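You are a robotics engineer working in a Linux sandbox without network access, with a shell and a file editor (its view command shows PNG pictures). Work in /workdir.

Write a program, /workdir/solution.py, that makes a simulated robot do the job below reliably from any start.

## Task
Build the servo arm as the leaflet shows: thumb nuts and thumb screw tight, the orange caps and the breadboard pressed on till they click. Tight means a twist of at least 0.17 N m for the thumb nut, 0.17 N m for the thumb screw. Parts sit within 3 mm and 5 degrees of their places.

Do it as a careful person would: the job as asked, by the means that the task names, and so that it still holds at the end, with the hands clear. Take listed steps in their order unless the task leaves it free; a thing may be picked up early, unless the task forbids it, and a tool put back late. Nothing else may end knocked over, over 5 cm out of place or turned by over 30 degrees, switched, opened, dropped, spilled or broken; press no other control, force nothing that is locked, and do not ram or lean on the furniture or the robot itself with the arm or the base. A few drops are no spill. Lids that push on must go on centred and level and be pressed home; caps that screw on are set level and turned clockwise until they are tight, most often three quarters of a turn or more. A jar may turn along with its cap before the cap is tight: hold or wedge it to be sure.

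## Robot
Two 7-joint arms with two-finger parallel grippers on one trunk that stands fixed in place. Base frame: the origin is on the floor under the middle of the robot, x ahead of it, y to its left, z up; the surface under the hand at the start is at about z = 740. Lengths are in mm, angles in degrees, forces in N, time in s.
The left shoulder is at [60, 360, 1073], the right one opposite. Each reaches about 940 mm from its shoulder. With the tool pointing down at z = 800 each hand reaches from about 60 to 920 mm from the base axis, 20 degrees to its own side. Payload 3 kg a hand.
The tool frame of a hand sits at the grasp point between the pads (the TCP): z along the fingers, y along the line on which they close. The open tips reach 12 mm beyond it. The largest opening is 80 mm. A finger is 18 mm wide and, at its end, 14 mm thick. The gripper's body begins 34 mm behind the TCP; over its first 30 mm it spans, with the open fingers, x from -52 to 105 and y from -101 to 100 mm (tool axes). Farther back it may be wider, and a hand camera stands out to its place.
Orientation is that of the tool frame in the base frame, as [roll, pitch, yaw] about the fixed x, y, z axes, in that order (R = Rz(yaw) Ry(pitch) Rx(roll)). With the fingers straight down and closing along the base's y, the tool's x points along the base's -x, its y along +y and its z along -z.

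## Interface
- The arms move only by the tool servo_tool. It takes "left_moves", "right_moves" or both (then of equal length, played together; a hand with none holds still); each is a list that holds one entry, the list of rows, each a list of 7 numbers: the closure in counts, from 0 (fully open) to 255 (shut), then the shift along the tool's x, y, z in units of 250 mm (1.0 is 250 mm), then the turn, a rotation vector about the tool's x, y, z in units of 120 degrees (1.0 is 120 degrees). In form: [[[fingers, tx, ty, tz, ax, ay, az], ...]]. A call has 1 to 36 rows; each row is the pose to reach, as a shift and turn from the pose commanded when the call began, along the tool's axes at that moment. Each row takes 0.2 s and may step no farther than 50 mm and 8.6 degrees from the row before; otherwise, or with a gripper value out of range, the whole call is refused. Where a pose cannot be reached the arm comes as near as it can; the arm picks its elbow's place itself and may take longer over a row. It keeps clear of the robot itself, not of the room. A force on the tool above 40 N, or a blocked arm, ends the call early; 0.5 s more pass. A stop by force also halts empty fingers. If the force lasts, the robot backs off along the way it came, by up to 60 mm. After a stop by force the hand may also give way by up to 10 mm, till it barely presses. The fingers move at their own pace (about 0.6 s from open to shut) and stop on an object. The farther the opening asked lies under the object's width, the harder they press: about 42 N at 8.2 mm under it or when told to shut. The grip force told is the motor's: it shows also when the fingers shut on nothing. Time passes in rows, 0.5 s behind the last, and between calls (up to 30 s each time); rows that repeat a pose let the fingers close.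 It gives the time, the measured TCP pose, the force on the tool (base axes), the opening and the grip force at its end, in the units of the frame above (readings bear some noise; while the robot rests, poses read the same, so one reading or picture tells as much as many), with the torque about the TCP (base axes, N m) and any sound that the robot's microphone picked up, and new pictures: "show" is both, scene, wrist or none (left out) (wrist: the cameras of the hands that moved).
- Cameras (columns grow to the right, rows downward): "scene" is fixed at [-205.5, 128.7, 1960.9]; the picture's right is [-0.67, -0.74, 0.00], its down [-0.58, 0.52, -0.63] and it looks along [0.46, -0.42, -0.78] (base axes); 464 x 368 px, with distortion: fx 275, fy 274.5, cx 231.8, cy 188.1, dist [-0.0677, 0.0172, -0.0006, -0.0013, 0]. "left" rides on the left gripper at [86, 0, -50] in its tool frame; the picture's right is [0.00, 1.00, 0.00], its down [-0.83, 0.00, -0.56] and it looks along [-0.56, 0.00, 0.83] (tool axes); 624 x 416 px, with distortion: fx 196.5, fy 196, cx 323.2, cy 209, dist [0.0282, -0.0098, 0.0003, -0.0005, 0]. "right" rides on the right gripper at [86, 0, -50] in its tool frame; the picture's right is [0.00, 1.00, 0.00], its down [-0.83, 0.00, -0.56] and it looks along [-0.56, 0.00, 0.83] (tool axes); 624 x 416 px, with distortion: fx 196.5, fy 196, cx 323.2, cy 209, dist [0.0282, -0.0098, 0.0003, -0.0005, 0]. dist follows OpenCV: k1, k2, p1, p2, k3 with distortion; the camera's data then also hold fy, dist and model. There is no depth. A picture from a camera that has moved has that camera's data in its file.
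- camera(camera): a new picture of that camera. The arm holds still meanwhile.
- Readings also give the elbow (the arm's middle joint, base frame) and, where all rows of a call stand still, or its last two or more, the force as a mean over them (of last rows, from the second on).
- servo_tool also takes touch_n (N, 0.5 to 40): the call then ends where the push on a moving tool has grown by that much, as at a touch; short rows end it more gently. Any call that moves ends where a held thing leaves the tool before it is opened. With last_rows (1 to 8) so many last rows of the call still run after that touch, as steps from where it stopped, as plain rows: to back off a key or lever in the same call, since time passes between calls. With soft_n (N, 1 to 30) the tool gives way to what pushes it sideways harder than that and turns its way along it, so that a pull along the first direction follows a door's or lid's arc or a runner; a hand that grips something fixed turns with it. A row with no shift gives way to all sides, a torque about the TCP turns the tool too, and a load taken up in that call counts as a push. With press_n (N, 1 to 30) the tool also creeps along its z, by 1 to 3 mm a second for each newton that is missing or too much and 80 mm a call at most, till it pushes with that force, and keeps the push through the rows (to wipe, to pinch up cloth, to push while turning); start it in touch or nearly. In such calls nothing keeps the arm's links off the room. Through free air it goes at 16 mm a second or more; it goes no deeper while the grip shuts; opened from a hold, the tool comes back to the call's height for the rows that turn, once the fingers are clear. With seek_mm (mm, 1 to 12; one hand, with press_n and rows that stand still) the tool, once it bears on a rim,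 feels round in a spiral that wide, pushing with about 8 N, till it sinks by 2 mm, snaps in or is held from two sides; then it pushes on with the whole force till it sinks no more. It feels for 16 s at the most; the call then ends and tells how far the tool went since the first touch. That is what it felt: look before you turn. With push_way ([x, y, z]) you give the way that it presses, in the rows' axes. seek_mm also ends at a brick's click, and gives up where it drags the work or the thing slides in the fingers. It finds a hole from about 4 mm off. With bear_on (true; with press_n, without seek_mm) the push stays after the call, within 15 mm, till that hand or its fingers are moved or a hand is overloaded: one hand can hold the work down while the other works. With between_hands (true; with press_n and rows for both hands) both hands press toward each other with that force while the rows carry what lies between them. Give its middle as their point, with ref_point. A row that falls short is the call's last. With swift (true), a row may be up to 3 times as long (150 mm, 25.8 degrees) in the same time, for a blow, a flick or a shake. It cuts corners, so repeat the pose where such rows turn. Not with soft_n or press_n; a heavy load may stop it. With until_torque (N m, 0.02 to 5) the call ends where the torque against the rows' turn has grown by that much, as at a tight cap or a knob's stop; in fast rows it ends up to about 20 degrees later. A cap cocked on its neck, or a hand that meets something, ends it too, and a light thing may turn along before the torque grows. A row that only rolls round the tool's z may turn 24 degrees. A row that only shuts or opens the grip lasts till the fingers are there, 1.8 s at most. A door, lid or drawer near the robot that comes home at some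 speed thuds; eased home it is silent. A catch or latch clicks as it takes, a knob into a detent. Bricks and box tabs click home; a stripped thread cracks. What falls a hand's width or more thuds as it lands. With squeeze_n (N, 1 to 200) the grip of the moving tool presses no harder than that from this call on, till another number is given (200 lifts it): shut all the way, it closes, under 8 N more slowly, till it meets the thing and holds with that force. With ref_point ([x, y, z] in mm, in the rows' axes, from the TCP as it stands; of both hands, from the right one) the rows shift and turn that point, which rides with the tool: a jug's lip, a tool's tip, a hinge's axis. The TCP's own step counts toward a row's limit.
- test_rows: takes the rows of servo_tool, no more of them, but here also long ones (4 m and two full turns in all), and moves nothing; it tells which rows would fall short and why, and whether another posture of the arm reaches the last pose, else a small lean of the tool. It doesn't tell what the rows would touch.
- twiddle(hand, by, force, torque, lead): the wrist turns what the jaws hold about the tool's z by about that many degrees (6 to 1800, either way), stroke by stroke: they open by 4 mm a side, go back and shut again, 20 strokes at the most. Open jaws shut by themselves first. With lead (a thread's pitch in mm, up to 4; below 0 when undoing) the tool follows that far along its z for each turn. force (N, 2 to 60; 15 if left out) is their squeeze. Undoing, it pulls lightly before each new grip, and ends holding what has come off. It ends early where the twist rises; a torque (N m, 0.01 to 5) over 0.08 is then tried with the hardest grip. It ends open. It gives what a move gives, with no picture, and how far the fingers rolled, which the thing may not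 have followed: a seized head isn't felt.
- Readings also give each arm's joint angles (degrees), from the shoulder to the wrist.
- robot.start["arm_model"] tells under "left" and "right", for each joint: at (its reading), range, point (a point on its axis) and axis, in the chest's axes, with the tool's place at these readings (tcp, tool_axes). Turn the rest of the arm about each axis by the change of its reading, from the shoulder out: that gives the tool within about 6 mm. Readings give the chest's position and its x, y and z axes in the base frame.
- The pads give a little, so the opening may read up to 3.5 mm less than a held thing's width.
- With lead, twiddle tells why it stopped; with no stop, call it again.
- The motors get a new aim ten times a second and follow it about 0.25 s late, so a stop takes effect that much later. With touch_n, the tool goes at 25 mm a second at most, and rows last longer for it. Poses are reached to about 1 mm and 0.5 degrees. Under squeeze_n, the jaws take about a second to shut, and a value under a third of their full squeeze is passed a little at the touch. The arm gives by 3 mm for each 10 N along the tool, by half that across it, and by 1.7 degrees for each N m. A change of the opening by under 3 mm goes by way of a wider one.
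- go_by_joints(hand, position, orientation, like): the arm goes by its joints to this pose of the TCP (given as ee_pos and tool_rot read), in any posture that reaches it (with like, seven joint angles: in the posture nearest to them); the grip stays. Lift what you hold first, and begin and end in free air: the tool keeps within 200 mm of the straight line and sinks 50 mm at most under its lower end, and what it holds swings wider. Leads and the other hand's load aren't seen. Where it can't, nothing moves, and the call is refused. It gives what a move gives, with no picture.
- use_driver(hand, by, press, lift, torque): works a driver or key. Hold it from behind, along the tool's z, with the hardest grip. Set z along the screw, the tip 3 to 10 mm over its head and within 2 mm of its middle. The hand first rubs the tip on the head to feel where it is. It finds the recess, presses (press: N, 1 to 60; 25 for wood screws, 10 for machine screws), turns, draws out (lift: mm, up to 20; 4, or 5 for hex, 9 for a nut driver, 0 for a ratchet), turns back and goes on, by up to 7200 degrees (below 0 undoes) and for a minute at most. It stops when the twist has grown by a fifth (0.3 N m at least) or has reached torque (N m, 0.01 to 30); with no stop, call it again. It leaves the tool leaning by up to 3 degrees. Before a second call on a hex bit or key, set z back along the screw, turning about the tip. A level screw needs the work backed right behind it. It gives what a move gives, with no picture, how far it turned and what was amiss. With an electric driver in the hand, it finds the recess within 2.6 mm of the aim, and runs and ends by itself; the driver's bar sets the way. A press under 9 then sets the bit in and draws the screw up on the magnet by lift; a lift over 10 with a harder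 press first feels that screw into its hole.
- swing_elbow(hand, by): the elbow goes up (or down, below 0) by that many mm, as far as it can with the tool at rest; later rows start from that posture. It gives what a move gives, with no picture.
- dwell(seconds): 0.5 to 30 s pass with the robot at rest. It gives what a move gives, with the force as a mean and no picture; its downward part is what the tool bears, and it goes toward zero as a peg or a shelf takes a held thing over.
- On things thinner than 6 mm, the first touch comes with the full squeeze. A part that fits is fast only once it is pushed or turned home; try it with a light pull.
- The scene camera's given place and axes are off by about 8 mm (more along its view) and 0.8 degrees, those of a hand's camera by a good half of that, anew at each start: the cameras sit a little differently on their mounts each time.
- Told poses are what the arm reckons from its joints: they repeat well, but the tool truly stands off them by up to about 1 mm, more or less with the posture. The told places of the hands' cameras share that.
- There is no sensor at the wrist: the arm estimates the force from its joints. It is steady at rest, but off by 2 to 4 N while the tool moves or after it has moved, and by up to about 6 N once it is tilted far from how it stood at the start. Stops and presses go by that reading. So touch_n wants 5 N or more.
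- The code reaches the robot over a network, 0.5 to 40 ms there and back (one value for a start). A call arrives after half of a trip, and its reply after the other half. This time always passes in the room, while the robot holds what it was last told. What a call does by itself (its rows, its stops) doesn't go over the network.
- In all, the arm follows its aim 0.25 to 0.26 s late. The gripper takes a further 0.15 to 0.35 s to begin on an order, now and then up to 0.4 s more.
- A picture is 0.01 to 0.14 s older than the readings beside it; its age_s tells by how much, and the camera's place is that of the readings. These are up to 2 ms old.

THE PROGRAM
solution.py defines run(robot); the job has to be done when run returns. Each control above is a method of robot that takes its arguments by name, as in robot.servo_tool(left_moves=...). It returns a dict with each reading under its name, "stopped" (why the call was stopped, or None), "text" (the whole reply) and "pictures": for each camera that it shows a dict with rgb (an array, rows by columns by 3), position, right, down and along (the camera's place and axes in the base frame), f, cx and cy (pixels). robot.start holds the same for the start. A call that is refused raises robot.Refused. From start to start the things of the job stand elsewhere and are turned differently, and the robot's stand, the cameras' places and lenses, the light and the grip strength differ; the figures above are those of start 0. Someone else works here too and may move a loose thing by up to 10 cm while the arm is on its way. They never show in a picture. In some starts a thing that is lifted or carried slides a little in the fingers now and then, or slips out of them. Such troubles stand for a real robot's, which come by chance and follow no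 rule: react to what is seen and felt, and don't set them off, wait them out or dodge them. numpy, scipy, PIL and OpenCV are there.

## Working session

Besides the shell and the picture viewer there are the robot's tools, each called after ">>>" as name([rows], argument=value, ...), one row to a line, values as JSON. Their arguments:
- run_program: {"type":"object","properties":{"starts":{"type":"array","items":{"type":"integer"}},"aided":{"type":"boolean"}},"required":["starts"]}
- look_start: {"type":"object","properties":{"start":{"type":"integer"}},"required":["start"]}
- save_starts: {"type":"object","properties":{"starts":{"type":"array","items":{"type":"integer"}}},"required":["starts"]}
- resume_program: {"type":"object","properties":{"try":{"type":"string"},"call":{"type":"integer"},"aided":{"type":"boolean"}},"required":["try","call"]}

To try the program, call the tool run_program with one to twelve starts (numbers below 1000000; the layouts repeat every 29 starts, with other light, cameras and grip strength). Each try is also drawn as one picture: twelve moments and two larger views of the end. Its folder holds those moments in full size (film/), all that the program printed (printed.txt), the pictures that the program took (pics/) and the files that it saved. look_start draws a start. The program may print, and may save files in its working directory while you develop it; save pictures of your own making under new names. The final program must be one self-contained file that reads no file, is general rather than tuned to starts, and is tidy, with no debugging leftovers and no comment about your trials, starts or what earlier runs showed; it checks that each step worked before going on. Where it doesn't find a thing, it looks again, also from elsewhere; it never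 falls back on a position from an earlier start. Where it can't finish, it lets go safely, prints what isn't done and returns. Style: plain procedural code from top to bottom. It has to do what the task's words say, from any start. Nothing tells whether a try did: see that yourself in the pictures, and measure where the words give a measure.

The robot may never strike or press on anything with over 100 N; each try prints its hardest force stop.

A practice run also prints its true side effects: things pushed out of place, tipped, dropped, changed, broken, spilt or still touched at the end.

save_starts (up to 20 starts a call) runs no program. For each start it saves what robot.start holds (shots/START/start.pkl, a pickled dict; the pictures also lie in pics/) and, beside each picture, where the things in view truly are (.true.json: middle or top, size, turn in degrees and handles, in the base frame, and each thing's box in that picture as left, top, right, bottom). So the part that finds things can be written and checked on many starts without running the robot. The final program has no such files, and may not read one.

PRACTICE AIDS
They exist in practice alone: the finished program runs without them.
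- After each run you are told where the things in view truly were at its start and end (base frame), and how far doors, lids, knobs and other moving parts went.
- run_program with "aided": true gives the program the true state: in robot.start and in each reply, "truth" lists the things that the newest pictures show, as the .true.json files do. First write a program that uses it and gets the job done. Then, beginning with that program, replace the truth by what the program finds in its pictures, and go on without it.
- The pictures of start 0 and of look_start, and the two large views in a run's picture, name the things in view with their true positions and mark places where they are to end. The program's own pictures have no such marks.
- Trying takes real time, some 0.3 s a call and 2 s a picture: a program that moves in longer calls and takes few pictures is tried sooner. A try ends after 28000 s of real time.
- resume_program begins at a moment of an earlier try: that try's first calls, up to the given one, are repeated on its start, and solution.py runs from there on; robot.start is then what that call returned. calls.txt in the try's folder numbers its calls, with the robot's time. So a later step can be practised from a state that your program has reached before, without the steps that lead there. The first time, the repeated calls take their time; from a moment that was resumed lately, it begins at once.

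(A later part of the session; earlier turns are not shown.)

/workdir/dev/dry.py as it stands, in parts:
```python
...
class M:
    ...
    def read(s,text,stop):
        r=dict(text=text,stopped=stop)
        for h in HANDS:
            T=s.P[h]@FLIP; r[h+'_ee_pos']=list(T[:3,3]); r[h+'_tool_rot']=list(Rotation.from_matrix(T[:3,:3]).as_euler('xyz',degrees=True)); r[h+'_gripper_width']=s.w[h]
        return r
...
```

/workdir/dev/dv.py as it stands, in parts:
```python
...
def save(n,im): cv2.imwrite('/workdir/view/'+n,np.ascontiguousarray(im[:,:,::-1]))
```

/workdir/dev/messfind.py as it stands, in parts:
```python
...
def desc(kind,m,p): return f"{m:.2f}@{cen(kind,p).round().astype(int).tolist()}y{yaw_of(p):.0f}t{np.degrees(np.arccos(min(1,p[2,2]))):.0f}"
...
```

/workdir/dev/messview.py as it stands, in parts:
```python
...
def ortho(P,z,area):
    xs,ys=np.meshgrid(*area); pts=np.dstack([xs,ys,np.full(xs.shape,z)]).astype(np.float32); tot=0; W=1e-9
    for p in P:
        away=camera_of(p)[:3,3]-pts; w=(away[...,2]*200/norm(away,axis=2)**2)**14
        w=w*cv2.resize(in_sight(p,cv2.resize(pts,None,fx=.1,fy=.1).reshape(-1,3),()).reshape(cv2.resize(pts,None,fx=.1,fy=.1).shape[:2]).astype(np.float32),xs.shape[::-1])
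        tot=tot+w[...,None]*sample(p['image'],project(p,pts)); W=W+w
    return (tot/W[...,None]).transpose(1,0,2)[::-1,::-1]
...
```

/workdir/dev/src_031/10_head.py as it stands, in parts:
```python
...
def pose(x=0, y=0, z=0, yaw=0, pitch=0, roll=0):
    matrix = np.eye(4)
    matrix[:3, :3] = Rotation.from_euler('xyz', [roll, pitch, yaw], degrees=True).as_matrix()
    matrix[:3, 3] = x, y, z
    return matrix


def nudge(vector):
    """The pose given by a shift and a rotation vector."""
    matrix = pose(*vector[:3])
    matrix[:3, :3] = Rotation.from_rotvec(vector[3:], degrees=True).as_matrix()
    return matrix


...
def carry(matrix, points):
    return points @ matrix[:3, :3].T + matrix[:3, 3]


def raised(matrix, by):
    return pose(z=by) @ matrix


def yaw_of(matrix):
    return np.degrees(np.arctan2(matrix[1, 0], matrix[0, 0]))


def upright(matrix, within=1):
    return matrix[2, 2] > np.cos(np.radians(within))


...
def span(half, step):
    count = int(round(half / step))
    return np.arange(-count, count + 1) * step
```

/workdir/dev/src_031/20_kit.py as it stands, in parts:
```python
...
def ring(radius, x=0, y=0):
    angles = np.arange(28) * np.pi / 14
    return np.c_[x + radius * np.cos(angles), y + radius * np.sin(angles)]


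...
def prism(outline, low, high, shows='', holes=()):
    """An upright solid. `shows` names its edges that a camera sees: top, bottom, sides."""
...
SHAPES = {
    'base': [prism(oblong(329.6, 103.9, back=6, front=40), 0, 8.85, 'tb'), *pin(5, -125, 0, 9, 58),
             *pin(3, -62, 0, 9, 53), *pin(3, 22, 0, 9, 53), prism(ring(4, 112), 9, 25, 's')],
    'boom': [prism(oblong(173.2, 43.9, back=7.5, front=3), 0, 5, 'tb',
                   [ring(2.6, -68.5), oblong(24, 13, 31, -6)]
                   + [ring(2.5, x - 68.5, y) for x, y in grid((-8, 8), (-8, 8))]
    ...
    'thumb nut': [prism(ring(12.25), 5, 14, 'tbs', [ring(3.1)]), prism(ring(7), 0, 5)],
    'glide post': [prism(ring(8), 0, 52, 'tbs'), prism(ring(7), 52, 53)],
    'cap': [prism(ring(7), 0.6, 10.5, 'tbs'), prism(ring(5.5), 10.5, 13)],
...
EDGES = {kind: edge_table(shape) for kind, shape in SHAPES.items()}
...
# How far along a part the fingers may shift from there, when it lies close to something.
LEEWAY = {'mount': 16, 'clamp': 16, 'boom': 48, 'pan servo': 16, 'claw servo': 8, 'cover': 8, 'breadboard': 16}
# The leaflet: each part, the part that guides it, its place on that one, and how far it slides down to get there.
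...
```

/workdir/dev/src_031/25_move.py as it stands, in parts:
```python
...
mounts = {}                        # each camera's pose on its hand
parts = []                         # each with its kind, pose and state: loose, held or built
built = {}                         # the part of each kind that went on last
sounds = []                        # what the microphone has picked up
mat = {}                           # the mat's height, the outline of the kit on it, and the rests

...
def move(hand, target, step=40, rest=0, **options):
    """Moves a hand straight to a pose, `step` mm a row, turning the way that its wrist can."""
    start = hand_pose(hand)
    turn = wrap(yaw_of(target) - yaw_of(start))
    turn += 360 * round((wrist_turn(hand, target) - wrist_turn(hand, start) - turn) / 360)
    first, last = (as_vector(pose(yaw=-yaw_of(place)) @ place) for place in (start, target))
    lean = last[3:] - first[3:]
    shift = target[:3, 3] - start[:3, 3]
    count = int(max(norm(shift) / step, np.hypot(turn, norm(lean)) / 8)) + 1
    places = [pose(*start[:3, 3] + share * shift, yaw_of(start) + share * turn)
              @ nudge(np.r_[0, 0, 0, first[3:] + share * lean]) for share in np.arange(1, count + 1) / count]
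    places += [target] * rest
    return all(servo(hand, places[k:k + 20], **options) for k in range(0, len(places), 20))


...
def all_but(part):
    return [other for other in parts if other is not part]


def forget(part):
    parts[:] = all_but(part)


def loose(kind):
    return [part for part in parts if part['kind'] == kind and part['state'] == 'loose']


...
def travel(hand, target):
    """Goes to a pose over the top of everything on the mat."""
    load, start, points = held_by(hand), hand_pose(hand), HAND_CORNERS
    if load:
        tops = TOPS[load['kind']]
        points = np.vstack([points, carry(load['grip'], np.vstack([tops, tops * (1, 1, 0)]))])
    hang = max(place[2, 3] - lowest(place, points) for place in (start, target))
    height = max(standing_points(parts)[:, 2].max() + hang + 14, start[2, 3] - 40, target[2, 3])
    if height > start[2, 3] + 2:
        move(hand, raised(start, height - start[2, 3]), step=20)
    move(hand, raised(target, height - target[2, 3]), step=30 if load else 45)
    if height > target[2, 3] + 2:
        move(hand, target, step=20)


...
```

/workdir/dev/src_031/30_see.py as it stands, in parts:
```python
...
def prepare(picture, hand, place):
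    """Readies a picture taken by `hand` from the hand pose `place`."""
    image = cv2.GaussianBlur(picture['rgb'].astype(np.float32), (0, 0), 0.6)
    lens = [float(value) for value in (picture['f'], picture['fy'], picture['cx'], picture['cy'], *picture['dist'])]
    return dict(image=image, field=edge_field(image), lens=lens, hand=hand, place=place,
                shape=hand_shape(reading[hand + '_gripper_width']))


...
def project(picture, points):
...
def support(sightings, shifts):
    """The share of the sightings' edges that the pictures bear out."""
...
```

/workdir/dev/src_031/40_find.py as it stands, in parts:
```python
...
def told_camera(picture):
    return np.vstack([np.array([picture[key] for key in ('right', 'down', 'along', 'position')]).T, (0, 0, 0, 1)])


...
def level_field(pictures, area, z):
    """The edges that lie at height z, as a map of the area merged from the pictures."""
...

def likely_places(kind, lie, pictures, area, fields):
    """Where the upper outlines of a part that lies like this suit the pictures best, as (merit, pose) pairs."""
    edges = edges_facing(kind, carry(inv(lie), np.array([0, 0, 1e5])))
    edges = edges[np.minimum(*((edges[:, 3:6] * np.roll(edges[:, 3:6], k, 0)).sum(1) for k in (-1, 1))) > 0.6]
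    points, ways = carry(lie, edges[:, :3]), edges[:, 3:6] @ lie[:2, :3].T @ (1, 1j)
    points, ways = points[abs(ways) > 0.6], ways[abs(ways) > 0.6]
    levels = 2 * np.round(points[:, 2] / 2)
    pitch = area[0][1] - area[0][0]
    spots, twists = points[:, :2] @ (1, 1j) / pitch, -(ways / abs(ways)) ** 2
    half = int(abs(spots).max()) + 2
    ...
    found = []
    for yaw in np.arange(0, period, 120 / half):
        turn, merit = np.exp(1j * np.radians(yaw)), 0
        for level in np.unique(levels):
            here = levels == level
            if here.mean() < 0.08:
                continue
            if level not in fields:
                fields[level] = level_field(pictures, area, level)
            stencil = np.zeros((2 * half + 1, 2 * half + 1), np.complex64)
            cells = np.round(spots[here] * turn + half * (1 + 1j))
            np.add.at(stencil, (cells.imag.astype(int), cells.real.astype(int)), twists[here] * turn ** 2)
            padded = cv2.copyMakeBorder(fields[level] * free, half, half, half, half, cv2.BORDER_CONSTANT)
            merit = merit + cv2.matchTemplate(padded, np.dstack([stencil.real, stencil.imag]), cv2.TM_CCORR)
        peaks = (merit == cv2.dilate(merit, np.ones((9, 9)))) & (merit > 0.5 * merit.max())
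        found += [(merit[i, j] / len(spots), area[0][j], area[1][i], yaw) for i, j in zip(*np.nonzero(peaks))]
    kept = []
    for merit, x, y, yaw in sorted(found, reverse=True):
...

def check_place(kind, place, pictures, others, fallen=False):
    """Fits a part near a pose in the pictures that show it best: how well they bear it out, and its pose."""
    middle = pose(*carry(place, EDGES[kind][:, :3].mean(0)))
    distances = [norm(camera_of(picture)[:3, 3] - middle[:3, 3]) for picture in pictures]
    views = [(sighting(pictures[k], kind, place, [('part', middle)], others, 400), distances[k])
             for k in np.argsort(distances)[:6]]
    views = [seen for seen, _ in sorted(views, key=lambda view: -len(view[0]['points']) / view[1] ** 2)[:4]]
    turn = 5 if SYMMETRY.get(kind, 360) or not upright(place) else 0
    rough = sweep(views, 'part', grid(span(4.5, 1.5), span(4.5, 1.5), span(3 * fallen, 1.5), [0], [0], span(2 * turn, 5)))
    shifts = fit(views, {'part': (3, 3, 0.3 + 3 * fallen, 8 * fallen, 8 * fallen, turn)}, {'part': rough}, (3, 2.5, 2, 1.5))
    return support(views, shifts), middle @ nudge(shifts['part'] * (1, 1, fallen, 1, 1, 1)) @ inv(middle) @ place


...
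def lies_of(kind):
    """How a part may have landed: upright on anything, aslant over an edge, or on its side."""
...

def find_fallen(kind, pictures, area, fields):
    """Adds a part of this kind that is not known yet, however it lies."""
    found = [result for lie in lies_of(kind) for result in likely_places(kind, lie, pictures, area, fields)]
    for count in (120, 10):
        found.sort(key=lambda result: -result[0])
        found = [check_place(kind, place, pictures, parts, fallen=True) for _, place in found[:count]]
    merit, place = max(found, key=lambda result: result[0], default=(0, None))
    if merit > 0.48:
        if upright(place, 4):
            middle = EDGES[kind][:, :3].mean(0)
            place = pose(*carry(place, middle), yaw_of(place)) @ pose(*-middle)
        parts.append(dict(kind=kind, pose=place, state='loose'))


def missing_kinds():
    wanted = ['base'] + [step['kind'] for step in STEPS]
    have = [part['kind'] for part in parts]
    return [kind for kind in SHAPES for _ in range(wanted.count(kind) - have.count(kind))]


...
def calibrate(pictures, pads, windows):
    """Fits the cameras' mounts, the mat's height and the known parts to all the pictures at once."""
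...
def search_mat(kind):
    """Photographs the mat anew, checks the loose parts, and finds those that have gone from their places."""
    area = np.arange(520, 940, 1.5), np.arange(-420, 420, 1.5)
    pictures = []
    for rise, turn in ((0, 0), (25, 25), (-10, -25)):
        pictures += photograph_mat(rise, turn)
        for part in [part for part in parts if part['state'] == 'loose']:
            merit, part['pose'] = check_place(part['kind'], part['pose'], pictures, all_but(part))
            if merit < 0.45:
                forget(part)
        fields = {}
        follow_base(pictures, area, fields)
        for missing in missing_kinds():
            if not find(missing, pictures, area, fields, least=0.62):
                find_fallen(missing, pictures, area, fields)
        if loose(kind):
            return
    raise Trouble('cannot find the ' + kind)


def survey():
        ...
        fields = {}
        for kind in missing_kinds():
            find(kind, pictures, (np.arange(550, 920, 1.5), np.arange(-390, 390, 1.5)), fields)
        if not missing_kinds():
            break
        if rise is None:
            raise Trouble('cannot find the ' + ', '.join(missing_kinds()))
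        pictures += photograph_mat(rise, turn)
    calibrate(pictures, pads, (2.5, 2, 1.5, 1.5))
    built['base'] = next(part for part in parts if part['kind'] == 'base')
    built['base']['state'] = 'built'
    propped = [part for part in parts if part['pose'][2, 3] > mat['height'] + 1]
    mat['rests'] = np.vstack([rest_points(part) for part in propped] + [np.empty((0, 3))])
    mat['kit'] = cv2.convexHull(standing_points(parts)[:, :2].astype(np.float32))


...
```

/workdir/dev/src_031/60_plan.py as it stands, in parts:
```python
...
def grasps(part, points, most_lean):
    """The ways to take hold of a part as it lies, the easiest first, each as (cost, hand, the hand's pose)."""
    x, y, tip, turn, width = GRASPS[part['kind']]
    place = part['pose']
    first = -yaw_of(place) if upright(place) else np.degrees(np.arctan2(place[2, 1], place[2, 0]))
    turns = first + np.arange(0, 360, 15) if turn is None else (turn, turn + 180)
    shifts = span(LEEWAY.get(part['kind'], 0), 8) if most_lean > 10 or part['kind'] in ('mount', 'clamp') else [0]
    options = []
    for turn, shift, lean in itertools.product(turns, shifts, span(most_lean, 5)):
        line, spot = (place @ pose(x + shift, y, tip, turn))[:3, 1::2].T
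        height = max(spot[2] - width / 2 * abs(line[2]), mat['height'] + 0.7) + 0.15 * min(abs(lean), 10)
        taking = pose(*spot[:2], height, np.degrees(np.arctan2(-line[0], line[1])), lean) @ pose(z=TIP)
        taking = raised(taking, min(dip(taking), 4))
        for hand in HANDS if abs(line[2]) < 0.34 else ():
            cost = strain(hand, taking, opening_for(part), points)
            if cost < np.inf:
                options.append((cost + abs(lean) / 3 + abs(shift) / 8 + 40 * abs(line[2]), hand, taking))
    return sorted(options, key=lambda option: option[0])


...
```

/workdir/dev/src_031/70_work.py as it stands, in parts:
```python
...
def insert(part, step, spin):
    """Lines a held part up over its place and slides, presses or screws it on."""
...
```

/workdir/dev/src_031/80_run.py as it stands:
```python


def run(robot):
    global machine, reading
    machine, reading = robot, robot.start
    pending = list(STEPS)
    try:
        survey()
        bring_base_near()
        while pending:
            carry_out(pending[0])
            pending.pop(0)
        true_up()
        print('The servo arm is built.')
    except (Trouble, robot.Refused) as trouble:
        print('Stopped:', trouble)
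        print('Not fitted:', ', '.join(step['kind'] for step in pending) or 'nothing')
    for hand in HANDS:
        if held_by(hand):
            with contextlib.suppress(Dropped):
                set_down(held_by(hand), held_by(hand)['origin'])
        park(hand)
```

```bash
cd /workdir; grep -nE "LOOK|SEARCH|FOUND|INJECT|DROPPED|===" runs/031_start26/log.txt | sed -n '14,62p' | sed -E 's/dz[^ ]* mat[^ ]*//' | cut -c1-210; tail -32 runs/031_start26/log.txt | head -8 | cut -c1-230
```

```text
80:=== counterweight call 86 t 145 real 276
84:  LOOK 89  SUB sleeve 0.83 d[-0.5 0.1 -0.0]; T-sleev[0.2 0.2 0.5]0 1.6s
91:  INJECT sleeve [695.7 119.2 853.5]
93:  DROPPED sleeve 97 hand at [696.0 117.6 854.6] rows 5 to [696.0 117.6 854.6] t 160.2
94:  SEARCH sleeve 97 missing ['sleeve']
95:=== presearch call 97 t 160 real 289
110:  FOUND [('sleeve', '[688.4 250.2 749.1]', 0, ['T-sleev[0.4 0.2 0.2]0'])] missing []
116:  LOOK 128  base:70; SUB sleeve 0.76 d[-0.1 -0.1 -0.0]; T-sleev[0.2 0.0 0.4]0 2.0s
123:  LOOK 135  SUB base 0.87 d[-0.6 0.0 -0.1]; count:83; count:79; HELD sleeve 0.81 d[0.4 -0.0 0.5] r[-0.1 -0.2 0.0]; T-base[0.6 0.7 0.2]-0; T-sleev[0.5 0.5 0.2]0 2.4s
125:  LOOK 137  SUB base 0.85 d[0.0 -0.2 -0.0]; count:84; count:78; HELD sleeve 0.86 d[-0.0 -0.0 0.1] r[-0.1 0.2 0.0]; T-base[0.4 0.7 0.3]-0; T-sleev[0.6 0.3 0.9]0 2.0s
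135:  LOOK 147  SUB base 0.83 d[-0.0 0.3 0.0]; count:85; count:79; SUB sleeve 0.80 d[-0.1 0.3 0.0]; T-base[0.6 0.7 0.4]-0; T-sleev[0.0 -0.3 0.5]0 1.9s
136:=== sleeve call 147 t 261 real 428
141:  LOOK 151  SUB sleeve 0.08 d[-0.2 -0.4 -0.0]; T-sleev[-1.7 117.2 4.1]0 tilt90 1.9s
142:  SEARCH sleeve 151 missing ['sleeve']
143:=== presearch call 151 t 266 real 434
158:  FOUND [('sleeve', '[765.4 267.2 777.9]', 0, ['T-sleev[75.4 134.2 32.9]0 tilt90'])] missing []
164:  LOOK 182  SUB sleeve 0.83 d[-0.1 0.2 0.0]; T-sleev[75.2 134.4 32.9]0 tilt90 1.7s
172:  LOOK 190  SUB base 0.79 d[-0.2 0.3 -0.1]; count:77; count:51; sleev:84; HELD sleeve 0.34 d[-0.0 -0.0 -0.0] r[-0.0 -0.0 -0.0]; T-base[0.7 0.4 0.3]-0; T-sleev[-2.2 -84.4 75.4]0 2.7s
174:  LOOK 192  SUB base 0.81 d[-0.1 -0.1 0.0]; count:79; count:65; sleev:74; HELD sleeve 0.27 d[0.0 -0.0 -0.0] r[0.0 0.0 -0.0]; T-base[0.6 0.5 0.3]-0; T-sleev[-2.4 -84.2 52.0]0 3.2s
231:  LOOK 245  SUB base 0.82 d[2.0 3.5 0.7]; count:81; count:65; sleev:83; HELD sleeve 0.20 d[0.0 -0.0 0.0] r[0.0 -0.0 -0.0]; T-base[1.0 0.4 0.3]-1; T-sleev[-4.1 -81.1 52.2]0 2.6s
282:  LOOK 292  SUB base 0.77 d[3.0 8.1 2.7]; count:72; count:61; sleev:73; HELD sleeve 0.23 d[-0.0 -0.0 -0.0] r[-0.0 -0.0 0.0]; T-base[0.1 0.3 0.5]0; T-sleev[-5.1 -80.3 52.6]0 2.3s
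332:  LOOK 338  base:80; ?glide:27; HELD sleeve 0.25 d[0.0 0.0 -0.0] r[0.0 0.0 -0.0]; T-sleev[74.6 136.4 55.2]0 tilt90 1.8s
336:  LOOK 342  ?glide:30; SUB sleeve 0.21 d[0.0 0.0 -0.0]; T-sleev[74.3 135.4 32.7]0 tilt90 1.7s
337:  SEARCH sleeve 342 missing []
338:=== presearch call 342 t 538 real 1005
353:  FOUND [('glide post', '[781.5 251.2 757.2]', -132, ['T-glide[-0.0 1.1 -0.0]0 tilt90']), ('sleeve', '[761.8 271.2 757.5]', -72, ['T-sleev[62.4 147.8 0.1]0 tilt90'])] missing []
359:  LOOK 373  SUB sleeve 0.83 d[-0.0 0.0 -0.0]; T-sleev[62.5 147.7 0.2]0 tilt90 1.7s
368:  DROPPED sleeve 381 hand at [745.4 277.0 868.8] rows 18 to [688.4 260.0 868.8] t 624.0
369:  SEARCH sleeve 381 missing ['sleeve']
370:=== presearch call 381 t 624 real 1176
385:  FOUND [('glide post', '[709.5 253.4 756.6]', -44, ['T-glide[1.0 0.4 0.4]0 tilt90']), ('sleeve', '[735.7 264.1 758.1]', -109, ['T-sleev[55.9 136.6 0.8]0 tilt90'])] missing []
391:  LOOK 412  base:81; count:81; count:82; SUB sleeve 0.90 d[-0.0 0.2 -0.0]; T-sleev[56.8 137.2 0.9]0 tilt90 1.7s
404:  LOOK 423  ?glide:9; HELD sleeve 0.68 d[0.1 -0.3 0.1] r[-0.3 0.1 0.0]; T-sleev[14.1 141.5 90.6]0 tilt90 1.8s
            ~~~~~~~~~~~^^^^^^^^^^
  File "/workdir/dev/core.py", line 1337, in carry_out
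    if try_step(step):
       ~~~~~~~~^^^^^^
  File "/workdir/dev/core.py", line 1317, in try_step
    set_down(part, goal)
    ~~~~~~~~^^^^^^^^^^^^
  File "/workdir/dev/core.py", line 1120, in set_down
```

```bash
cd /workdir; ls runs/031_start26/pics | sed -n '1,200p' | tr '\n' ' ' | cut -c1-1500; echo; cat dev/messview.py; ls dev/ckpt | grep 031_start2[68] | tr '\n' ' '; head -c 900 runs/031_start26/pics/$(ls runs/031_start26/pics | grep json | sed -n 20p)
```

```text
000_left.json 000_left.png 000_right.json 000_right.png 000_scene.json 000_scene.png 004_left.json 004_left.png 007_left.json 007_left.png 010_left.json 010_left.png 012_left.json 012_left.png 015_left.json 015_left.png 017_left.json 017_left.png 022_right.json 022_right.png 024_right.json 024_right.png 027_right.json 027_right.png 029_right.json 029_right.png 032_right.json 032_right.png 034_right.json 034_right.png 037_right.json 037_right.png 047_right.json 047_right.png 053_left.json 053_left.png 066_left.json 066_left.png 069_left.json 069_left.png 076_left.json 076_left.png 081_left.json 081_left.png 090_left.json 090_left.png 093_left.json 093_left.png 104_left.json 104_left.png 107_left.json 107_left.png 119_left.json 119_left.png 121_left.json 121_left.png 124_left.json 124_left.png 126_left.json 126_left.png 128_left.json 128_left.png 130_left.json 130_left.png 135_right.json 135_right.png 137_right.json 137_right.png 140_right.json 140_right.png 142_right.json 142_right.png 144_right.json 144_right.png 146_right.json 146_right.png 152_left.json 152_left.png 160_left.json 160_left.png 162_left.json 162_left.png 173_left.json 173_left.png 177_left.json 177_left.png 179_left.json 179_left.png 181_left.json 181_left.png 184_left.json 184_left.png 186_left.json 186_left.png 188_left.json 188_left.png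 190_left.json 190_left.png 195_right.json 195_right.png 197_right.json 197_right.png 199_right.json 199_right.png 201_right.json 201_right.png 203_right.json 203_right.png 

import sys; sys.path.insert(0,'/workdir/dev')
from dv import *
def load(run):
    raw,parts,built,mat,mounts,rd,T=pickle.load(open(f'/workdir/runs/{run}/mess.pkl','rb'))
    C.parts[:]=parts; C.built.clear(); C.built.update(built); C.mat.update(mat); C.mounts.update(mounts); C.reading=dict(rd,left_gripper_width=80,right_gripper_width=80)
    return [prepare(*r) for r in raw],T
def ortho(P,z,area):
    xs,ys=np.meshgrid(*area); pts=np.dstack([xs,ys,np.full(xs.shape,z)]).astype(np.float32); tot=0; W=1e-9
    for p in P:
        away=camera_of(p)[:3,3]-pts; w=(away[...,2]*200/norm(away,axis=2)**2)**14
        w=w*cv2.resize(in_sight(p,cv2.resize(pts,None,fx=.1,fy=.1).reshape(-1,3),()).reshape(cv2.resize(pts,None,fx=.1,fy=.1).shape[:2]).astype(np.float32),xs.shape[::-1])
        tot=tot+w[...,None]*sample(p['image'],project(p,pts)); W=W+w
    return (tot/W[...,None]).transpose(1,0,2)[::-1,::-1]
if __name__=='__main__':
    I=[]
    for run in sys.argv[1:]:
        P,T=load(run); I.append(ortho(P,C.mat['height']+10,(np.arange(560,880,.7),np.arange(-360,360,.7))))
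    save('m.png',np.clip(np.vstack(I)*1.1,0,255).astype(np.uint8))
031_start26_147.pkl 031_start26_151.pkl 031_start26_28.pkl 031_start26_342.pkl 031_start26_38.pkl 031_start26_381.pkl 031_start26_62.pkl 031_start26_86.pkl 031_start26_97.pkl 031_start28_129.pkl 031_start28_193.pkl 031_start28_214.pkl 031_start28_237.pkl 031_start28_277.pkl 031_start28_28.pkl 031_start28_291.pkl 031_start28_337.pkl 031_start28_359.pkl 031_start28_380.pkl 031_start28_40.pkl 031_start28_431.pkl 031_start28_502.pkl 031_start28_513.pkl 031_start28_65.pkl 031_start28_80.pkl {"position": [731.3, 179.7, 884.3], "right": [0.8653, 0.5013, -0.0], "down": [0.4131, -0.713, 0.5666], "along": [0.284, -0.4903, -0.824], "f": 196.5, "cx": 323.2, "cy": 209.0, "fy": 196.0, "dist": [0.0282, -0.0098, 0.0003, -0.0005, 0], "model": "radial", "age_s": 0.05}
```

```bash
cd /workdir; sed -n '391,406p' runs/031_start26/log.txt | cut -c1-260; tail -4 runs/031_start26/calls.txt | cut -c1-300; grep -nE "LOOK|SEARCH|FOUND|INJECT|DROPPED|===" runs/031_start28/log.txt | sed -n '9,36p' | sed -E 's/dz[^ ]* mat[^ ]*//' | cut -c1-200; grep -B14 -m1 "SEARCH thumb nut" runs/031_start20/log.txt | cut -c1-220
```

```text
  LOOK 412 dz0.33 mat749.8 base:81; count:81; count:82; SUB sleeve 0.90 d[-0.0 0.2 -0.0]; T-sleev[56.8 137.2 0.9]0 tilt90 1.7s
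  413 move      l n6 [761.3 274.7 795.8] y-158 e[-0.8 -0.1 0.1] 0.4 F[1.2 -2.0 -2.7] Tz0.02 w24.5/0.0 t704 1.4s 
  414 move      l n5 [751.7 270.8 773.1] y-158 e[0.3 0.2 0.0] 0.3 F[1.8 -1.7 -2.4] Tz0.08 w24.5/0.0 t705 1.3s {'touch_n': 10}
  415 move      l n2 [750.5 270.3 770.3] y-158 e[1.0 -0.0 1.0] 0.4 F[0.2 -3.6 -3.0] Tz-0.04 w24.5/0.1 t706 0.7s 
  416 pick      l n1 [750.8 270.3 770.6] y-158 e[-0.7 -0.7 -0.9] 0.6 F[0.4 -2.4 -3.1] Tz-0.13 w24.5/0.0 t707 0.5s 
  417 pick      l n1 [750.4 270.1 770.2] y-158 e[0.5 0.2 0.3] 0.6 F[1.6 -1.5 -3.2] Tz-0.14 w24.5/0.1 t707 0.5s 
  418 pick      l n4 [750.9 270.3 770.5] y-158 e[-0.2 0.1 -0.3] 0.0 F[0.8 -1.8 -2.4] Tz-0.36 w14.8/30.6 t709 1.4s 
  419 move      l n5 [750.7 270.4 856.1] y-158 e[-0.3 0.3 0.4] 0.0 F[1.3 -1.6 -3.3] Tz-0.07 w14.8/31.5 t711 1.4s 
  420 move      l n20 [719.3 272.4 856.2] y-14 e[-0.3 0.8 -0.5] 0.2 F[1.9 -2.2 -1.0] Tz-0.07 w14.8/30.9 t715 4.3s 
    ! 421 servo_tool left hand out of reach, approached as far as the arm can: row 2 (row 2: the arm is stretched; short by 1.0 mm and 9.0 degrees)
  421 move      l n10 [703.8 273.3 856.1] y58 e[12.1 -0.5 0.4] 70.6 F[1.5 -2.2 -1.8] Tz-0.21 w14.8/31.1 t716 1.2s 
    ! 422 servo_tool left hand out of reach, approached as far as the arm can: row 1 (row 1: the arm is stretched; short by 5.0 mm and 7.0 degrees)
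  422 move      l n9 [703.8 273.3 806.9] y58 e[11.0 -0.8 49.0] 69.9 F[2.7 -1.6 -2.7] Tz-0.30 w14.8/30.8 t717 0.8s 
  LOOK 423 dz0.06 mat749.8 ?glide:9; HELD sleeve 0.68 d[0.1 -0.3 0.1] r[-0.3 0.1 0.0]; T-sleev[14.1 141.5 90.6]0 tilt90 1.8s
    ! 424 servo_tool left hand out of reach, approached as far as the arm can: row 2 (row 2: the arm is stretched; short by 4.0 mm and 4.0 degrees)
  424 move      l n20 [705.3 273.1 796.7] y47 e[6.5 -0.1 57.3] 56.1 F[1.4 -1.3 -2.1] Tz0.01 w14.8/31.4 t719 1.5s {'touch_n': 8}
421 716.2 s servo_tool
422 716.9 s servo_tool
423 717.6 s servo_tool
424 718.8 s servo_tool
57:=== counterweight call 65 t 118 real 220
62:  LOOK 69  base:81; SUB counterweight 0.93 d[-0.0 0.2 0.0]; count:81; T-count[0.3 -0.1 0.8]0 1.3s
72:  INJECT counterweight [799.4 146.2 858.9]
74:  DROPPED counterweight 80 hand at [800.9 145.3 858.6] rows 5 to [800.9 145.3 858.7] t 138.0
75:  SEARCH counterweight 80 missing ['counterweight']
76:=== presearch call 80 t 138 real 239
91:  FOUND [('counterweight', '[768.7 105.7 758.4]', 0, ['T-count[-0.3 -0.3 0.9]0'])] missing []
97:  LOOK 111  base:68; count:79; SUB counterweight 0.88 d[-0.3 -0.0 -0.0]; T-count[-0.6 -0.3 0.7]0 1.8s
105:  LOOK 119  SUB base 0.63 d[0.0 0.3 -0.0]; count:6; HELD counterweight 0.80 d[0.2 0.0 0.2] r[-0.1 -0.0 0.0]; T-base[0.3 -0.5 0.1]0; T-count[0.6 0.3 0.6]0 2.2s
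107:  LOOK 121  SUB base 0.59 d[0.2 -0.1 0.1]; count:6; HELD counterweight 0.79 d[-0.0 0.0 0.0] r[-0.0 0.1 0.0]; T-base[0.3 -0.6 0.3]0; T-count[0.5 -0.8 1.4]0 2.4s
113:  LOOK 127  SUB base 0.65 d[-0.3 0.1 0.0]; count:83; SUB counterweight 0.20 d[-0.3 0.1 0.0]; T-base[0.3 -0.3 0.4]0; T-count[-0.3 -0.3 20.9]0 2.1s
115:  LOOK 129  SUB base 0.61 d[-0.2 -0.3 -0.0]; count:83; SUB counterweight 0.24 d[-0.2 -0.2 -0.0]; T-base[0.1 -0.1 0.2]0; T-count[-0.5 -0.1 20.7]0 1.8s
116:  SEARCH counterweight 129 missing ['counterweight']
117:=== presearch call 129 t 235 real 381
132:  FOUND [('counterweight', '[804.3 151.3 756.7]', 146, ['T-count[0.3 0.1 0.8]0 tilt16'])] missing []
138:  LOOK 160  base:71; count:90; SUB counterweight 0.84 d[0.2 0.0 -0.0]; T-count[0.2 0.1 1.0]0 tilt16 1.9s
148:  LOOK 170  base:75; HELD counterweight 0.60 d[0.1 -0.1 -0.0] r[-0.3 -0.2 -0.0]; T-count[-0.1 -0.3 0.7]0 tilt1 1.9s
152:  LOOK 174  base:64; count:78; SUB counterweight 0.72 d[-0.3 0.7 -0.0]; T-count[-0.1 -0.7 0.6]0 1.7s
156:  LOOK 178  base:81; count:83; SUB counterweight 0.86 d[-0.1 -0.0 0.0]; T-count[-0.0 -0.7 0.5]0 1.8s
163:  LOOK 185  SUB base 0.77 d[-0.1 -0.2 0.1]; count:73; HELD counterweight 0.76 d[-0.0 0.1 0.1] r[0.0 0.0 -0.0]; T-base[-0.3 -0.3 0.3]0; T-count[0.2 -0.4 0.3]0 2.2s
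165:  LOOK 187  SUB base 0.73 d[0.4 0.4 0.0]; count:66; HELD counterweight 0.72 d[-0.0 -0.0 0.0] r[-0.1 -0.0 -0.0]; T-base[0.1 -0.7 0.3]0; T-count[-0.2 -0.6 0.7]0 2.1s
171:  LOOK 193  SUB base 0.79 d[-0.2 0.2 0.1]; count:65; SUB counterweight 0.74 d[-0.4 0.2 0.1]; T-base[0.2 -0.5 0.2]0; T-count[-0.0 -0.3 0.7]0 2.0s
172:=== counterweight call 193 t 355 real 553
176:  LOOK 196  SUB sleeve 0.87 d[-0.6 0.1 -0.0]; T-sleev[0.1 -0.2 0.2]0 1.8s
183:  LOOK 203  SUB base 0.92 d[-0.4 0.3 -0.0]; count:78; HELD sleeve 0.77 d[0.3 -0.1 0.3] r[-0.1 -0.3 0.0]; count:79; T-base[0.3 -0.2 0.4]0; T-sleev[0.4 -0.1 0.8]0 2.3s
185:  LOOK 205  SUB base 0.91 d[0.2 0.1 -0.0]; count:73; HELD sleeve 0.81 d[0.1 -0.0 0.1] r[0.0 -0.0 0.0]; count:76; T-base[0.4 -0.4 0.2]0; T-sleev[-0.0 -0.6 -0.4]0 tilt1 2.1s
194:  LOOK 214  SUB base 0.93 d[0.1 -0.1 0.0]; count:75; SUB sleeve 0.76 d[-0.1 0.1 0.0]; count:75; T-base[0.3 -0.5 0.5]0; T-sleev[0.3 -0.3 0.5]0 2.0s
195:=== sleeve call 214 t 385 real 588
  346 twist_ris l n12 [771.3 42.2 813.1] y56 e[-0.1 -0.0 -1.4] 0.7 F[2.2 0.6 -1.5] Tz0.10 w33.0/0.0 t570 4.0s 
    ! 347 servo_tool stopped in row 6 (left hand): the torque grew by the amount asked; the commanded pose is now the measured one
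  347 twist_ris l n11 [771.2 42.2 811.6] y16 e[0.3 0.5 1.2] 28.0 F[1.2 0.1 -0.4] Tz-0.12 w23.8/29.0 t572 5.0s {'until_torque': 0.12}
  348 twist_ris l n2 [771.5 42.7 812.8] y56 e[0.0 -0.0 0.2] 0.4 F[0.2 0.9 -1.8] Tz-0.10 w32.8/0.0 t573 2.5s 
  349 let_go    l n3 [771.5 42.7 813.0] y57 e[0.2 0.2 0.0] 0.3 F[0.3 1.0 -1.4] Tz-0.13 w32.8/0.1 t574 1.0s 
  350 move      l n5 [771.6 43.0 853.0] y56 e[-0.3 0.1 0.4] 0.0 F[1.6 0.4 -1.3] Tz-0.14 w32.8/0.0 t576 1.4s 
  LOOK 351 dz0.02 mat749.2 SUB base 0.95 d[-0.2 -1.5 -1.6]; clamp:82; mount:32; count:79; count:66; pan s:61; SUB thumb nut 0.92 d[0.0 0.1 -1.6]; T-base[-0.1 0.8 -0.2]0; T-thumb[-0.6 0.6 0.8]0 2.4s
=== thumb nut call 351 t 577 real 1110
  REL base [769.9 -19.2 748.8] -91.5 clamp [-20.5 -0.1 37.9 -0.3]; mount [-20.3 -0.0 32.9 -0.2]; counte [-125.5 0.0 29.1 0.0]; counte [-124.8 0.8 9.0 -0.0]; pan se [-19.9 -0.0 11.9 -0.8]; thumb  [-61.8 -0.1 46.0 0.0]; gl
  352 move      l n5 [771.3 43.1 939.2] y56 e[-0.2 -0.4 -0.4] 0.1 F[0.3 -1.9 -1.0] Tz-0.15 w32.8/0.1 t579 1.8s 
  353 move      l n10 [560.0 430.0 939.2] y0 e[0.7 -1.2 -0.5] 0.2 F[0.1 0.6 0.4] Tz-0.08 w32.8/0.1 t582 2.7s 
  354 move      r n13 [621.1 146.9 900.0] y90 e[-0.1 0.5 0.2] 0.2 F[-0.1 0.2 1.1] Tz0.13 w80.0/0.0 t586 3.0s 
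  355 move      r n5 [621.1 146.9 816.2] y90 e[0.5 -0.5 -0.8] 0.2 F[0.1 -0.9 1.0] Tz0.13 w80.0/0.2 t587 1.8s 
  LOOK 356 dz-0.50 mat748.7 base:93; count:79; count:52; SUB thumb nut 0.08 d[0.7 -0.0 0.0]; T-thumb[20.8 67.8 -0.3]0 1.9s
  SEARCH thumb nut 356 missing ['thumb nut']
```

```bash
cd /workdir; python3 - <<'E'
def sub(f,a,b,n=1):
    s=open(f).read(); assert s.count(a)>=1,(f,a); open(f,'w').write(s.replace(a,b) if n==0 else s.replace(a,b,n))
K='dev/src/20_kit.py'; M='dev/src/25_move.py'; F='dev/src/40_find.py'; P='dev/src/60_plan.py'; W='dev/src/70_work.py'; R='dev/src/80_run.py'
sub(K,"{'mount': 16, 'clamp': 16, 'boom': 48,","{'mount': 48, 'clamp': 48, 'boom': 48,")
sub(P,'''    shifts = span(LEEWAY.get(part['kind'], 0), 8) if most_lean > 10 or part['kind'] in ('mount', 'clamp') else [0]
''','''    shifts = span(LEEWAY.get(part['kind'], 0) if most_lean > 10 else 16 * (part['kind'] in ('mount', 'clamp')), 8)
''')
sub(K,"prism(ring(7), 52, 53)],","prism(ring(7), 52, 53), prism(ring(4.3), 0, 0.1, 'b')],")
sub(M,"np.hypot(turn, norm(lean)) / 8","(abs(turn) + norm(lean)) / 8")
sub(M,"for place in (start, target))\n    height","for place in (start, target, pose()))\n    height")
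sub(M,'''    move(hand, raised(target, height - target[2, 3]), step=30 if load else 45)
''','''    if not (upright(start, 12) and upright(target, 12)):
        for place in (start, target):
            move(hand, pose(*place[:2, 3], height, yaw_of(place)), step=30)
    move(hand, raised(target, height - target[2, 3]), step=30 if load else 45)
''')
sub(M,'''"""Goes to a pose over the top of everything on the mat."""''','''"""Goes to a pose over the top of everything on the mat, with the hand about upright on the way."""''')
sub(F,'''def check_place(kind''','''def overlaps(kind, place, others):
    """Whether a part at this pose would lie largely inside the others."""
    points = EDGES[kind][:, :3]
    core = carry(place, 0.7 * points + 0.3 * points.mean(0))
    inside = np.zeros(len(core), bool)
    for part in others:
        local = carry(inv(part['pose']), core)
        for solid in SHAPES[part['kind']]:
            inside |= (local @ solid['faces'][:, :3].T + solid['faces'][:, 3]).max(1) < 0
    return inside.mean() > 0.35


def check_place(kind''')
sub(F,'''    return support(views, shifts), middle @ nudge(shifts['part'] * (1, 1, fallen, 1, 1, 1)) @ inv(middle) @ place
''','''    place = middle @ nudge(shifts['part'] * (1, 1, fallen, 1, 1, 1)) @ inv(middle) @ place
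    return 0 if overlaps(kind, place, others) else support(views, shifts), place
''')
E
bash dev/mk.sh
cat > dev/refind.py <<'E'
"""refind.py RUN CALL : repeat a search offline from the run's pictures"""
import sys,time,glob,json,os; sys.path.insert(0,'/workdir/dev')
from dv import *
from messfind import desc
def load(run,call):
    tag,_,p,b,m,mo,cl,extra=pickle.load(open(f'/workdir/dev/ckpt/{run}_{call}.pkl','rb'))
    C.parts[:]=p; C.built.clear(); C.built.update(b); C.mat.update(m); C.mounts.update(mo[0]); C.reading=dict(left_gripper_width=80,right_gripper_width=80); told={}
    for f in glob.glob(f'/workdir/runs/{run}/ov/*.pkl'):
        _,pic,_,h,_,place=pickle.load(open(f,'rb')); told[h]=inv(place)@told_camera(pic)
        if len(told)==2: break
    P=[]
    for f in sorted(glob.glob(f'/workdir/runs/{run}/pics/*t.json')):
        n,h=os.path.basename(f)[:-5].split('_'); j=json.load(open(f))
        if int(n)>call:
            j['rgb']=cv2.imread(f[:-4]+'png')[...,::-1]; P.append((int(n),h,j,told_camera(j)@inv(told[h])))
    k=next(i for i in range(len(P)) if [q[1][0] for q in P[i:i+12]]==['l']*6+['r']*6 and abs(P[i][3][0,3]-670)<4 and P[i][0]>=call+int(os.environ.get('OFF',0)))
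    return [prepare(j,h,pl) for _,h,j,pl in P[k:k+12]]
if __name__=='__main__':
    run,call=sys.argv[1],int(sys.argv[2]); P=load(run,call); it=iter([P]); C.photograph_mat=lambda *a:next(it)
    for k in sys.argv[3:]: [forget(p) for p in loose(k)]
    old=[id(p) for p in C.parts]; keep=list(C.parts); t=time.time(); miss=missing_kinds()
    try: C.search_mat(miss[0])
    except StopIteration: pass
    print(run,call,miss,[p['kind']+desc(p['kind'],check_place(p['kind'],p['pose'],P,all_but(p),True)[0],p['pose']) for p in C.parts if id(p) not in old],missing_kinds(),f'{time.time()-t:.0f}s')
E
(OFF=15 python3 dev/refind.py 031_start26 97; OFF=15 python3 dev/refind.py 031_start9 351 ) & (OFF=5 python3 dev/refind.py 031_start28 80; python3 dev/refind.py 031_start26 342 'glide post' ); wait
```

```text
031_start26 97 ['sleeve'] ['sleeve0.60@[577, 295, 765]y88t71'] [] 41s
031_start9 351 ['clamp'] ['clamp0.72@[730, -39, 762]y90t0'] [] 2s
031_start28 80 ['counterweight'] ['counterweight0.77@[805, 153, 767]y108t16'] [] 54s
031_start26 342 ['glide post'] ['glide post0.63@[765, 271, 756]y-174t89', 'sleeve0.58@[578, 294, 765]y77t72'] [] 97s
```

```bash
cd /workdir; cat > /tmp/t.py <<'E'
import sys; sys.path.insert(0,'/workdir/dev')
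from refind import *
from messview import ortho
os.environ['OFF']='15'
P=load('031_start26',97)
a=ortho(P,C.mat['height']+10,(np.arange(520,800,.5),np.arange(0,400,.5)))
crops=[]
for p in P[:6]:
    px=project(p,np.array([[691.,132,757]]))[0]; x,y=int(px.real),int(px.imag); im=cv2.copyMakeBorder(p['image'],40,40,40,40,0)
    c=im[max(0,y):y+80,max(0,x):x+80]
    crops.append(cv2.resize(c,(186,186),interpolation=cv2.INTER_CUBIC) if c.shape[:2]==(80,80) else np.zeros((186,186,3)))
side=np.vstack([np.hstack(crops[i:i+2]) for i in (0,2,4)]); side=np.vstack([side,np.zeros((2,372,3))])
save('m.png',np.clip(np.hstack([a,side])*1.1,0,255).astype(np.uint8))
for yaw in range(0,180,15):
    pl=pose(691,132,757,yaw,90)@pose(z=-12); print(yaw,desc('sleeve',*check_place('sleeve',pl,P,C.parts,True)))
E
python3 /tmp/t.py | tr '\n' ' '
```

```text
0 0.35@[689, 137, 758]y176t93 15 0.29@[696, 131, 761]y-2t87 30 0.29@[686, 128, 760]y-157t91 45 0.25@[689, 135, 755]y178t90 60 0.41@[691, 134, 755]y56t90 75 0.56@[692, 133, 755]y-170t90 90 0.66@[691, 132, 758]y162t90 105 0.45@[691, 134, 756]y9t90 120 0.37@[688, 132, 758]y115t89 135 0.33@[686, 130, 758]y107t89 150 0.26@[686, 127, 755]y168t89 165 0.29@[695, 133, 758]y-7t90 
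```

View /workdir/view/m.png

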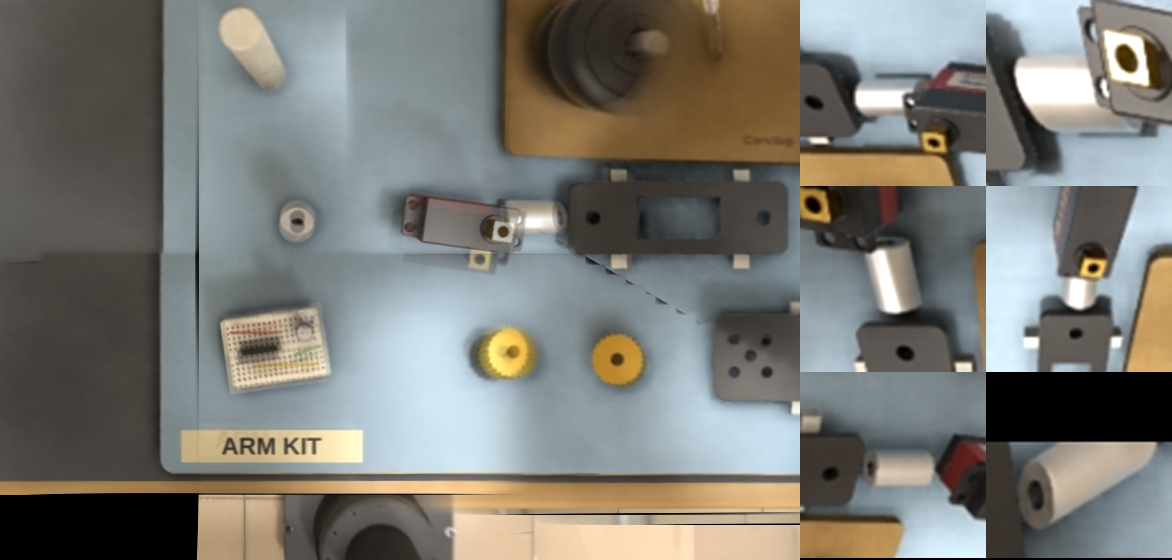

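```bash
cd /workdir; python3 - <<'E'
def sub(f,a,b,n=1):
    s=open(f).read(); assert s.count(a)>=1,(f,a); open(f,'w').write(s.replace(a,b) if n==0 else s.replace(a,b,n))
K='dev/src/20_kit.py'; M='dev/src/25_move.py'; F='dev/src/40_find.py'
sub(M,"mat = {} ","first_pictures = []                # the mat as it was at the start\nmat = {} ")
sub(F,'''def likely_places(kind, lie, pictures, area, fields):
    """Where the upper outlines of a part that lies like this suit the pictures best, as (merit, pose) pairs."""''','''def likely_places(kind, lie, pictures, area, fields, before=()):
    """Where a part that lies like this best suits the edges that were not there before, as (merit, pose) pairs."""''')
sub(F,"fields[level] = level_field(pictures, area, level)\n","fields[level] = level_field(pictures, area, level) - (level_field(before, area, level) if before else 0)\n")
sub(F,'''def find_fallen(kind, pictures, area, fields):
    """Adds a part of this kind that is not known yet, however it lies."""
    found = [result for lie in lies_of(kind) for result in likely_places(kind, lie, pictures, area, fields)]
''','''def find_fallen(kind, pictures, area):
    """Adds a part of this kind that is not known yet, however it lies."""
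    found, fields = [], {}
    for lie in lies_of(kind):
        found += likely_places(kind, lie, pictures, area, fields, first_pictures)
''')
sub(F,"find_fallen(missing, pictures, area, fields)","find_fallen(missing, pictures, area)")
sub(F,"    calibrate(pictures, pads, (2.5, 2, 1.5, 1.5))\n","    calibrate(pictures, pads, (2.5, 2, 1.5, 1.5))\n    first_pictures[:] = pictures\n")
sub('dev/refind.py',"        if int(n)>call:\n","        if int(n)>0:\n")
sub('dev/refind.py',"    k=next(","    C.first_pictures[:]=[prepare(j,h,pl) for _,h,j,pl in P[:12]]\n    k=next(")
E
bash dev/mk.sh; cat > /tmp/t.py <<'E'
import sys; sys.path.insert(0,'/workdir/dev')
from refind import *
os.environ['OFF']='15'
P=load('031_start26',97); area=np.arange(520,940,1.5),np.arange(-420,420,1.5)
for before in ((),C.first_pictures):
    fields={}; F=[]
    for lie in lies_of('sleeve'): F+=likely_places('sleeve',lie,P,area,fields,before)
    F.sort(key=lambda r:-r[0]); print(len(F),[(i,desc('sleeve',*r)) for i,r in enumerate(F) if norm(carry(r[1],np.array([0,0,12.]))-(691,132,757))<14][:6]); print([desc('sleeve',*r) for r in F[:6]])
E
python3 /tmp/t.py & OFF=15 python3 dev/refind.py 031_start26 97; wait
```

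```text
031_start26 97 ['sleeve'] ['sleeve0.69@[691, 133, 756]y122t91'] [] 61s
230 []
['0.68@[602, 69, 817]y0t0', '0.62@[604, 70, 813]y0t0', '0.60@[606, 72, 805]y0t0', '0.59@[606, 102, 817]y0t0', '0.58@[604, 70, 809]y0t0', '0.56@[678, 256, 809]y0t0']
230 [(22, '0.33@[690, 133, 757]y-87t90'), (127, '0.25@[691, 134, 771]y90t40'), (167, '0.22@[691, 129, 764]y90t40')]
['0.43@[808, 147, 769]y13t65', '0.41@[811, 142, 762]y13t65', '0.38@[766, -156, 817]y0t0', '0.38@[766, -154, 813]y0t0', '0.37@[746, 159, 817]y0t0', '0.36@[736, 131, 762]y-13t65']
```

```bash
cd /workdir; awk 'length>120{print FILENAME":"FNR": "length}' dev/src/*.py; python3 -m pyflakes dev/core.py 2>&1 | head; python3 - <<'E'
import re
s=open('/workdir/dev/core.py').read()
for n in re.findall(r'^(?:def |class )?([A-Za-z_]+)(?: =|\()',s,re.M):
    if len(re.findall(r'\b'+n+r'\b',s))<2: print('unused',n)
E
python3 dev/dry.py | tail -2; python3 dev/plantest.py 0 3 | cut -c1-330
```

```text
dev/src/30_see.py:130: 122
dev/src/40_find.py:44: 124
dev/src/40_find.py:93: 122
dev/src/40_find.py:94: 124
dev/src/40_find.py:192: 121
dev/src/40_find.py:269: 122
dev/src/50_look.py:76: 122
dev/src/60_plan.py:21: 121
dev/src/60_plan.py:84: 122
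python3.13: No module named pyflakes
The servo arm is built.
486 calls
0 [793. -25.] room 24.1:2r count:1l count:4l sleev:0l sleev:4l relay:4l glide:4r mount:8l pan s:5l clamp:3r thumb:0l sw240 thumb:0r sw115 horn:2r aside claw servo:6r boom:0r thumb:1r sw240 claw :2r right:0r left :6r cover:4r cap:0r cap:0r bread:0l 11s
3 [789. -26.] room 24.2:2r count:1l count:2l sleev:0l sleev:3l relay:4l glide:4r mount:8l pan s:4l clamp:3r thumb:0l sw240 thumb:0r sw120 horn:1r aside claw servo:6r boom:0r thumb:0r sw240 claw :2r right:0r left :6r cover:4r cap:0r cap:0r bread:0l 11s
```

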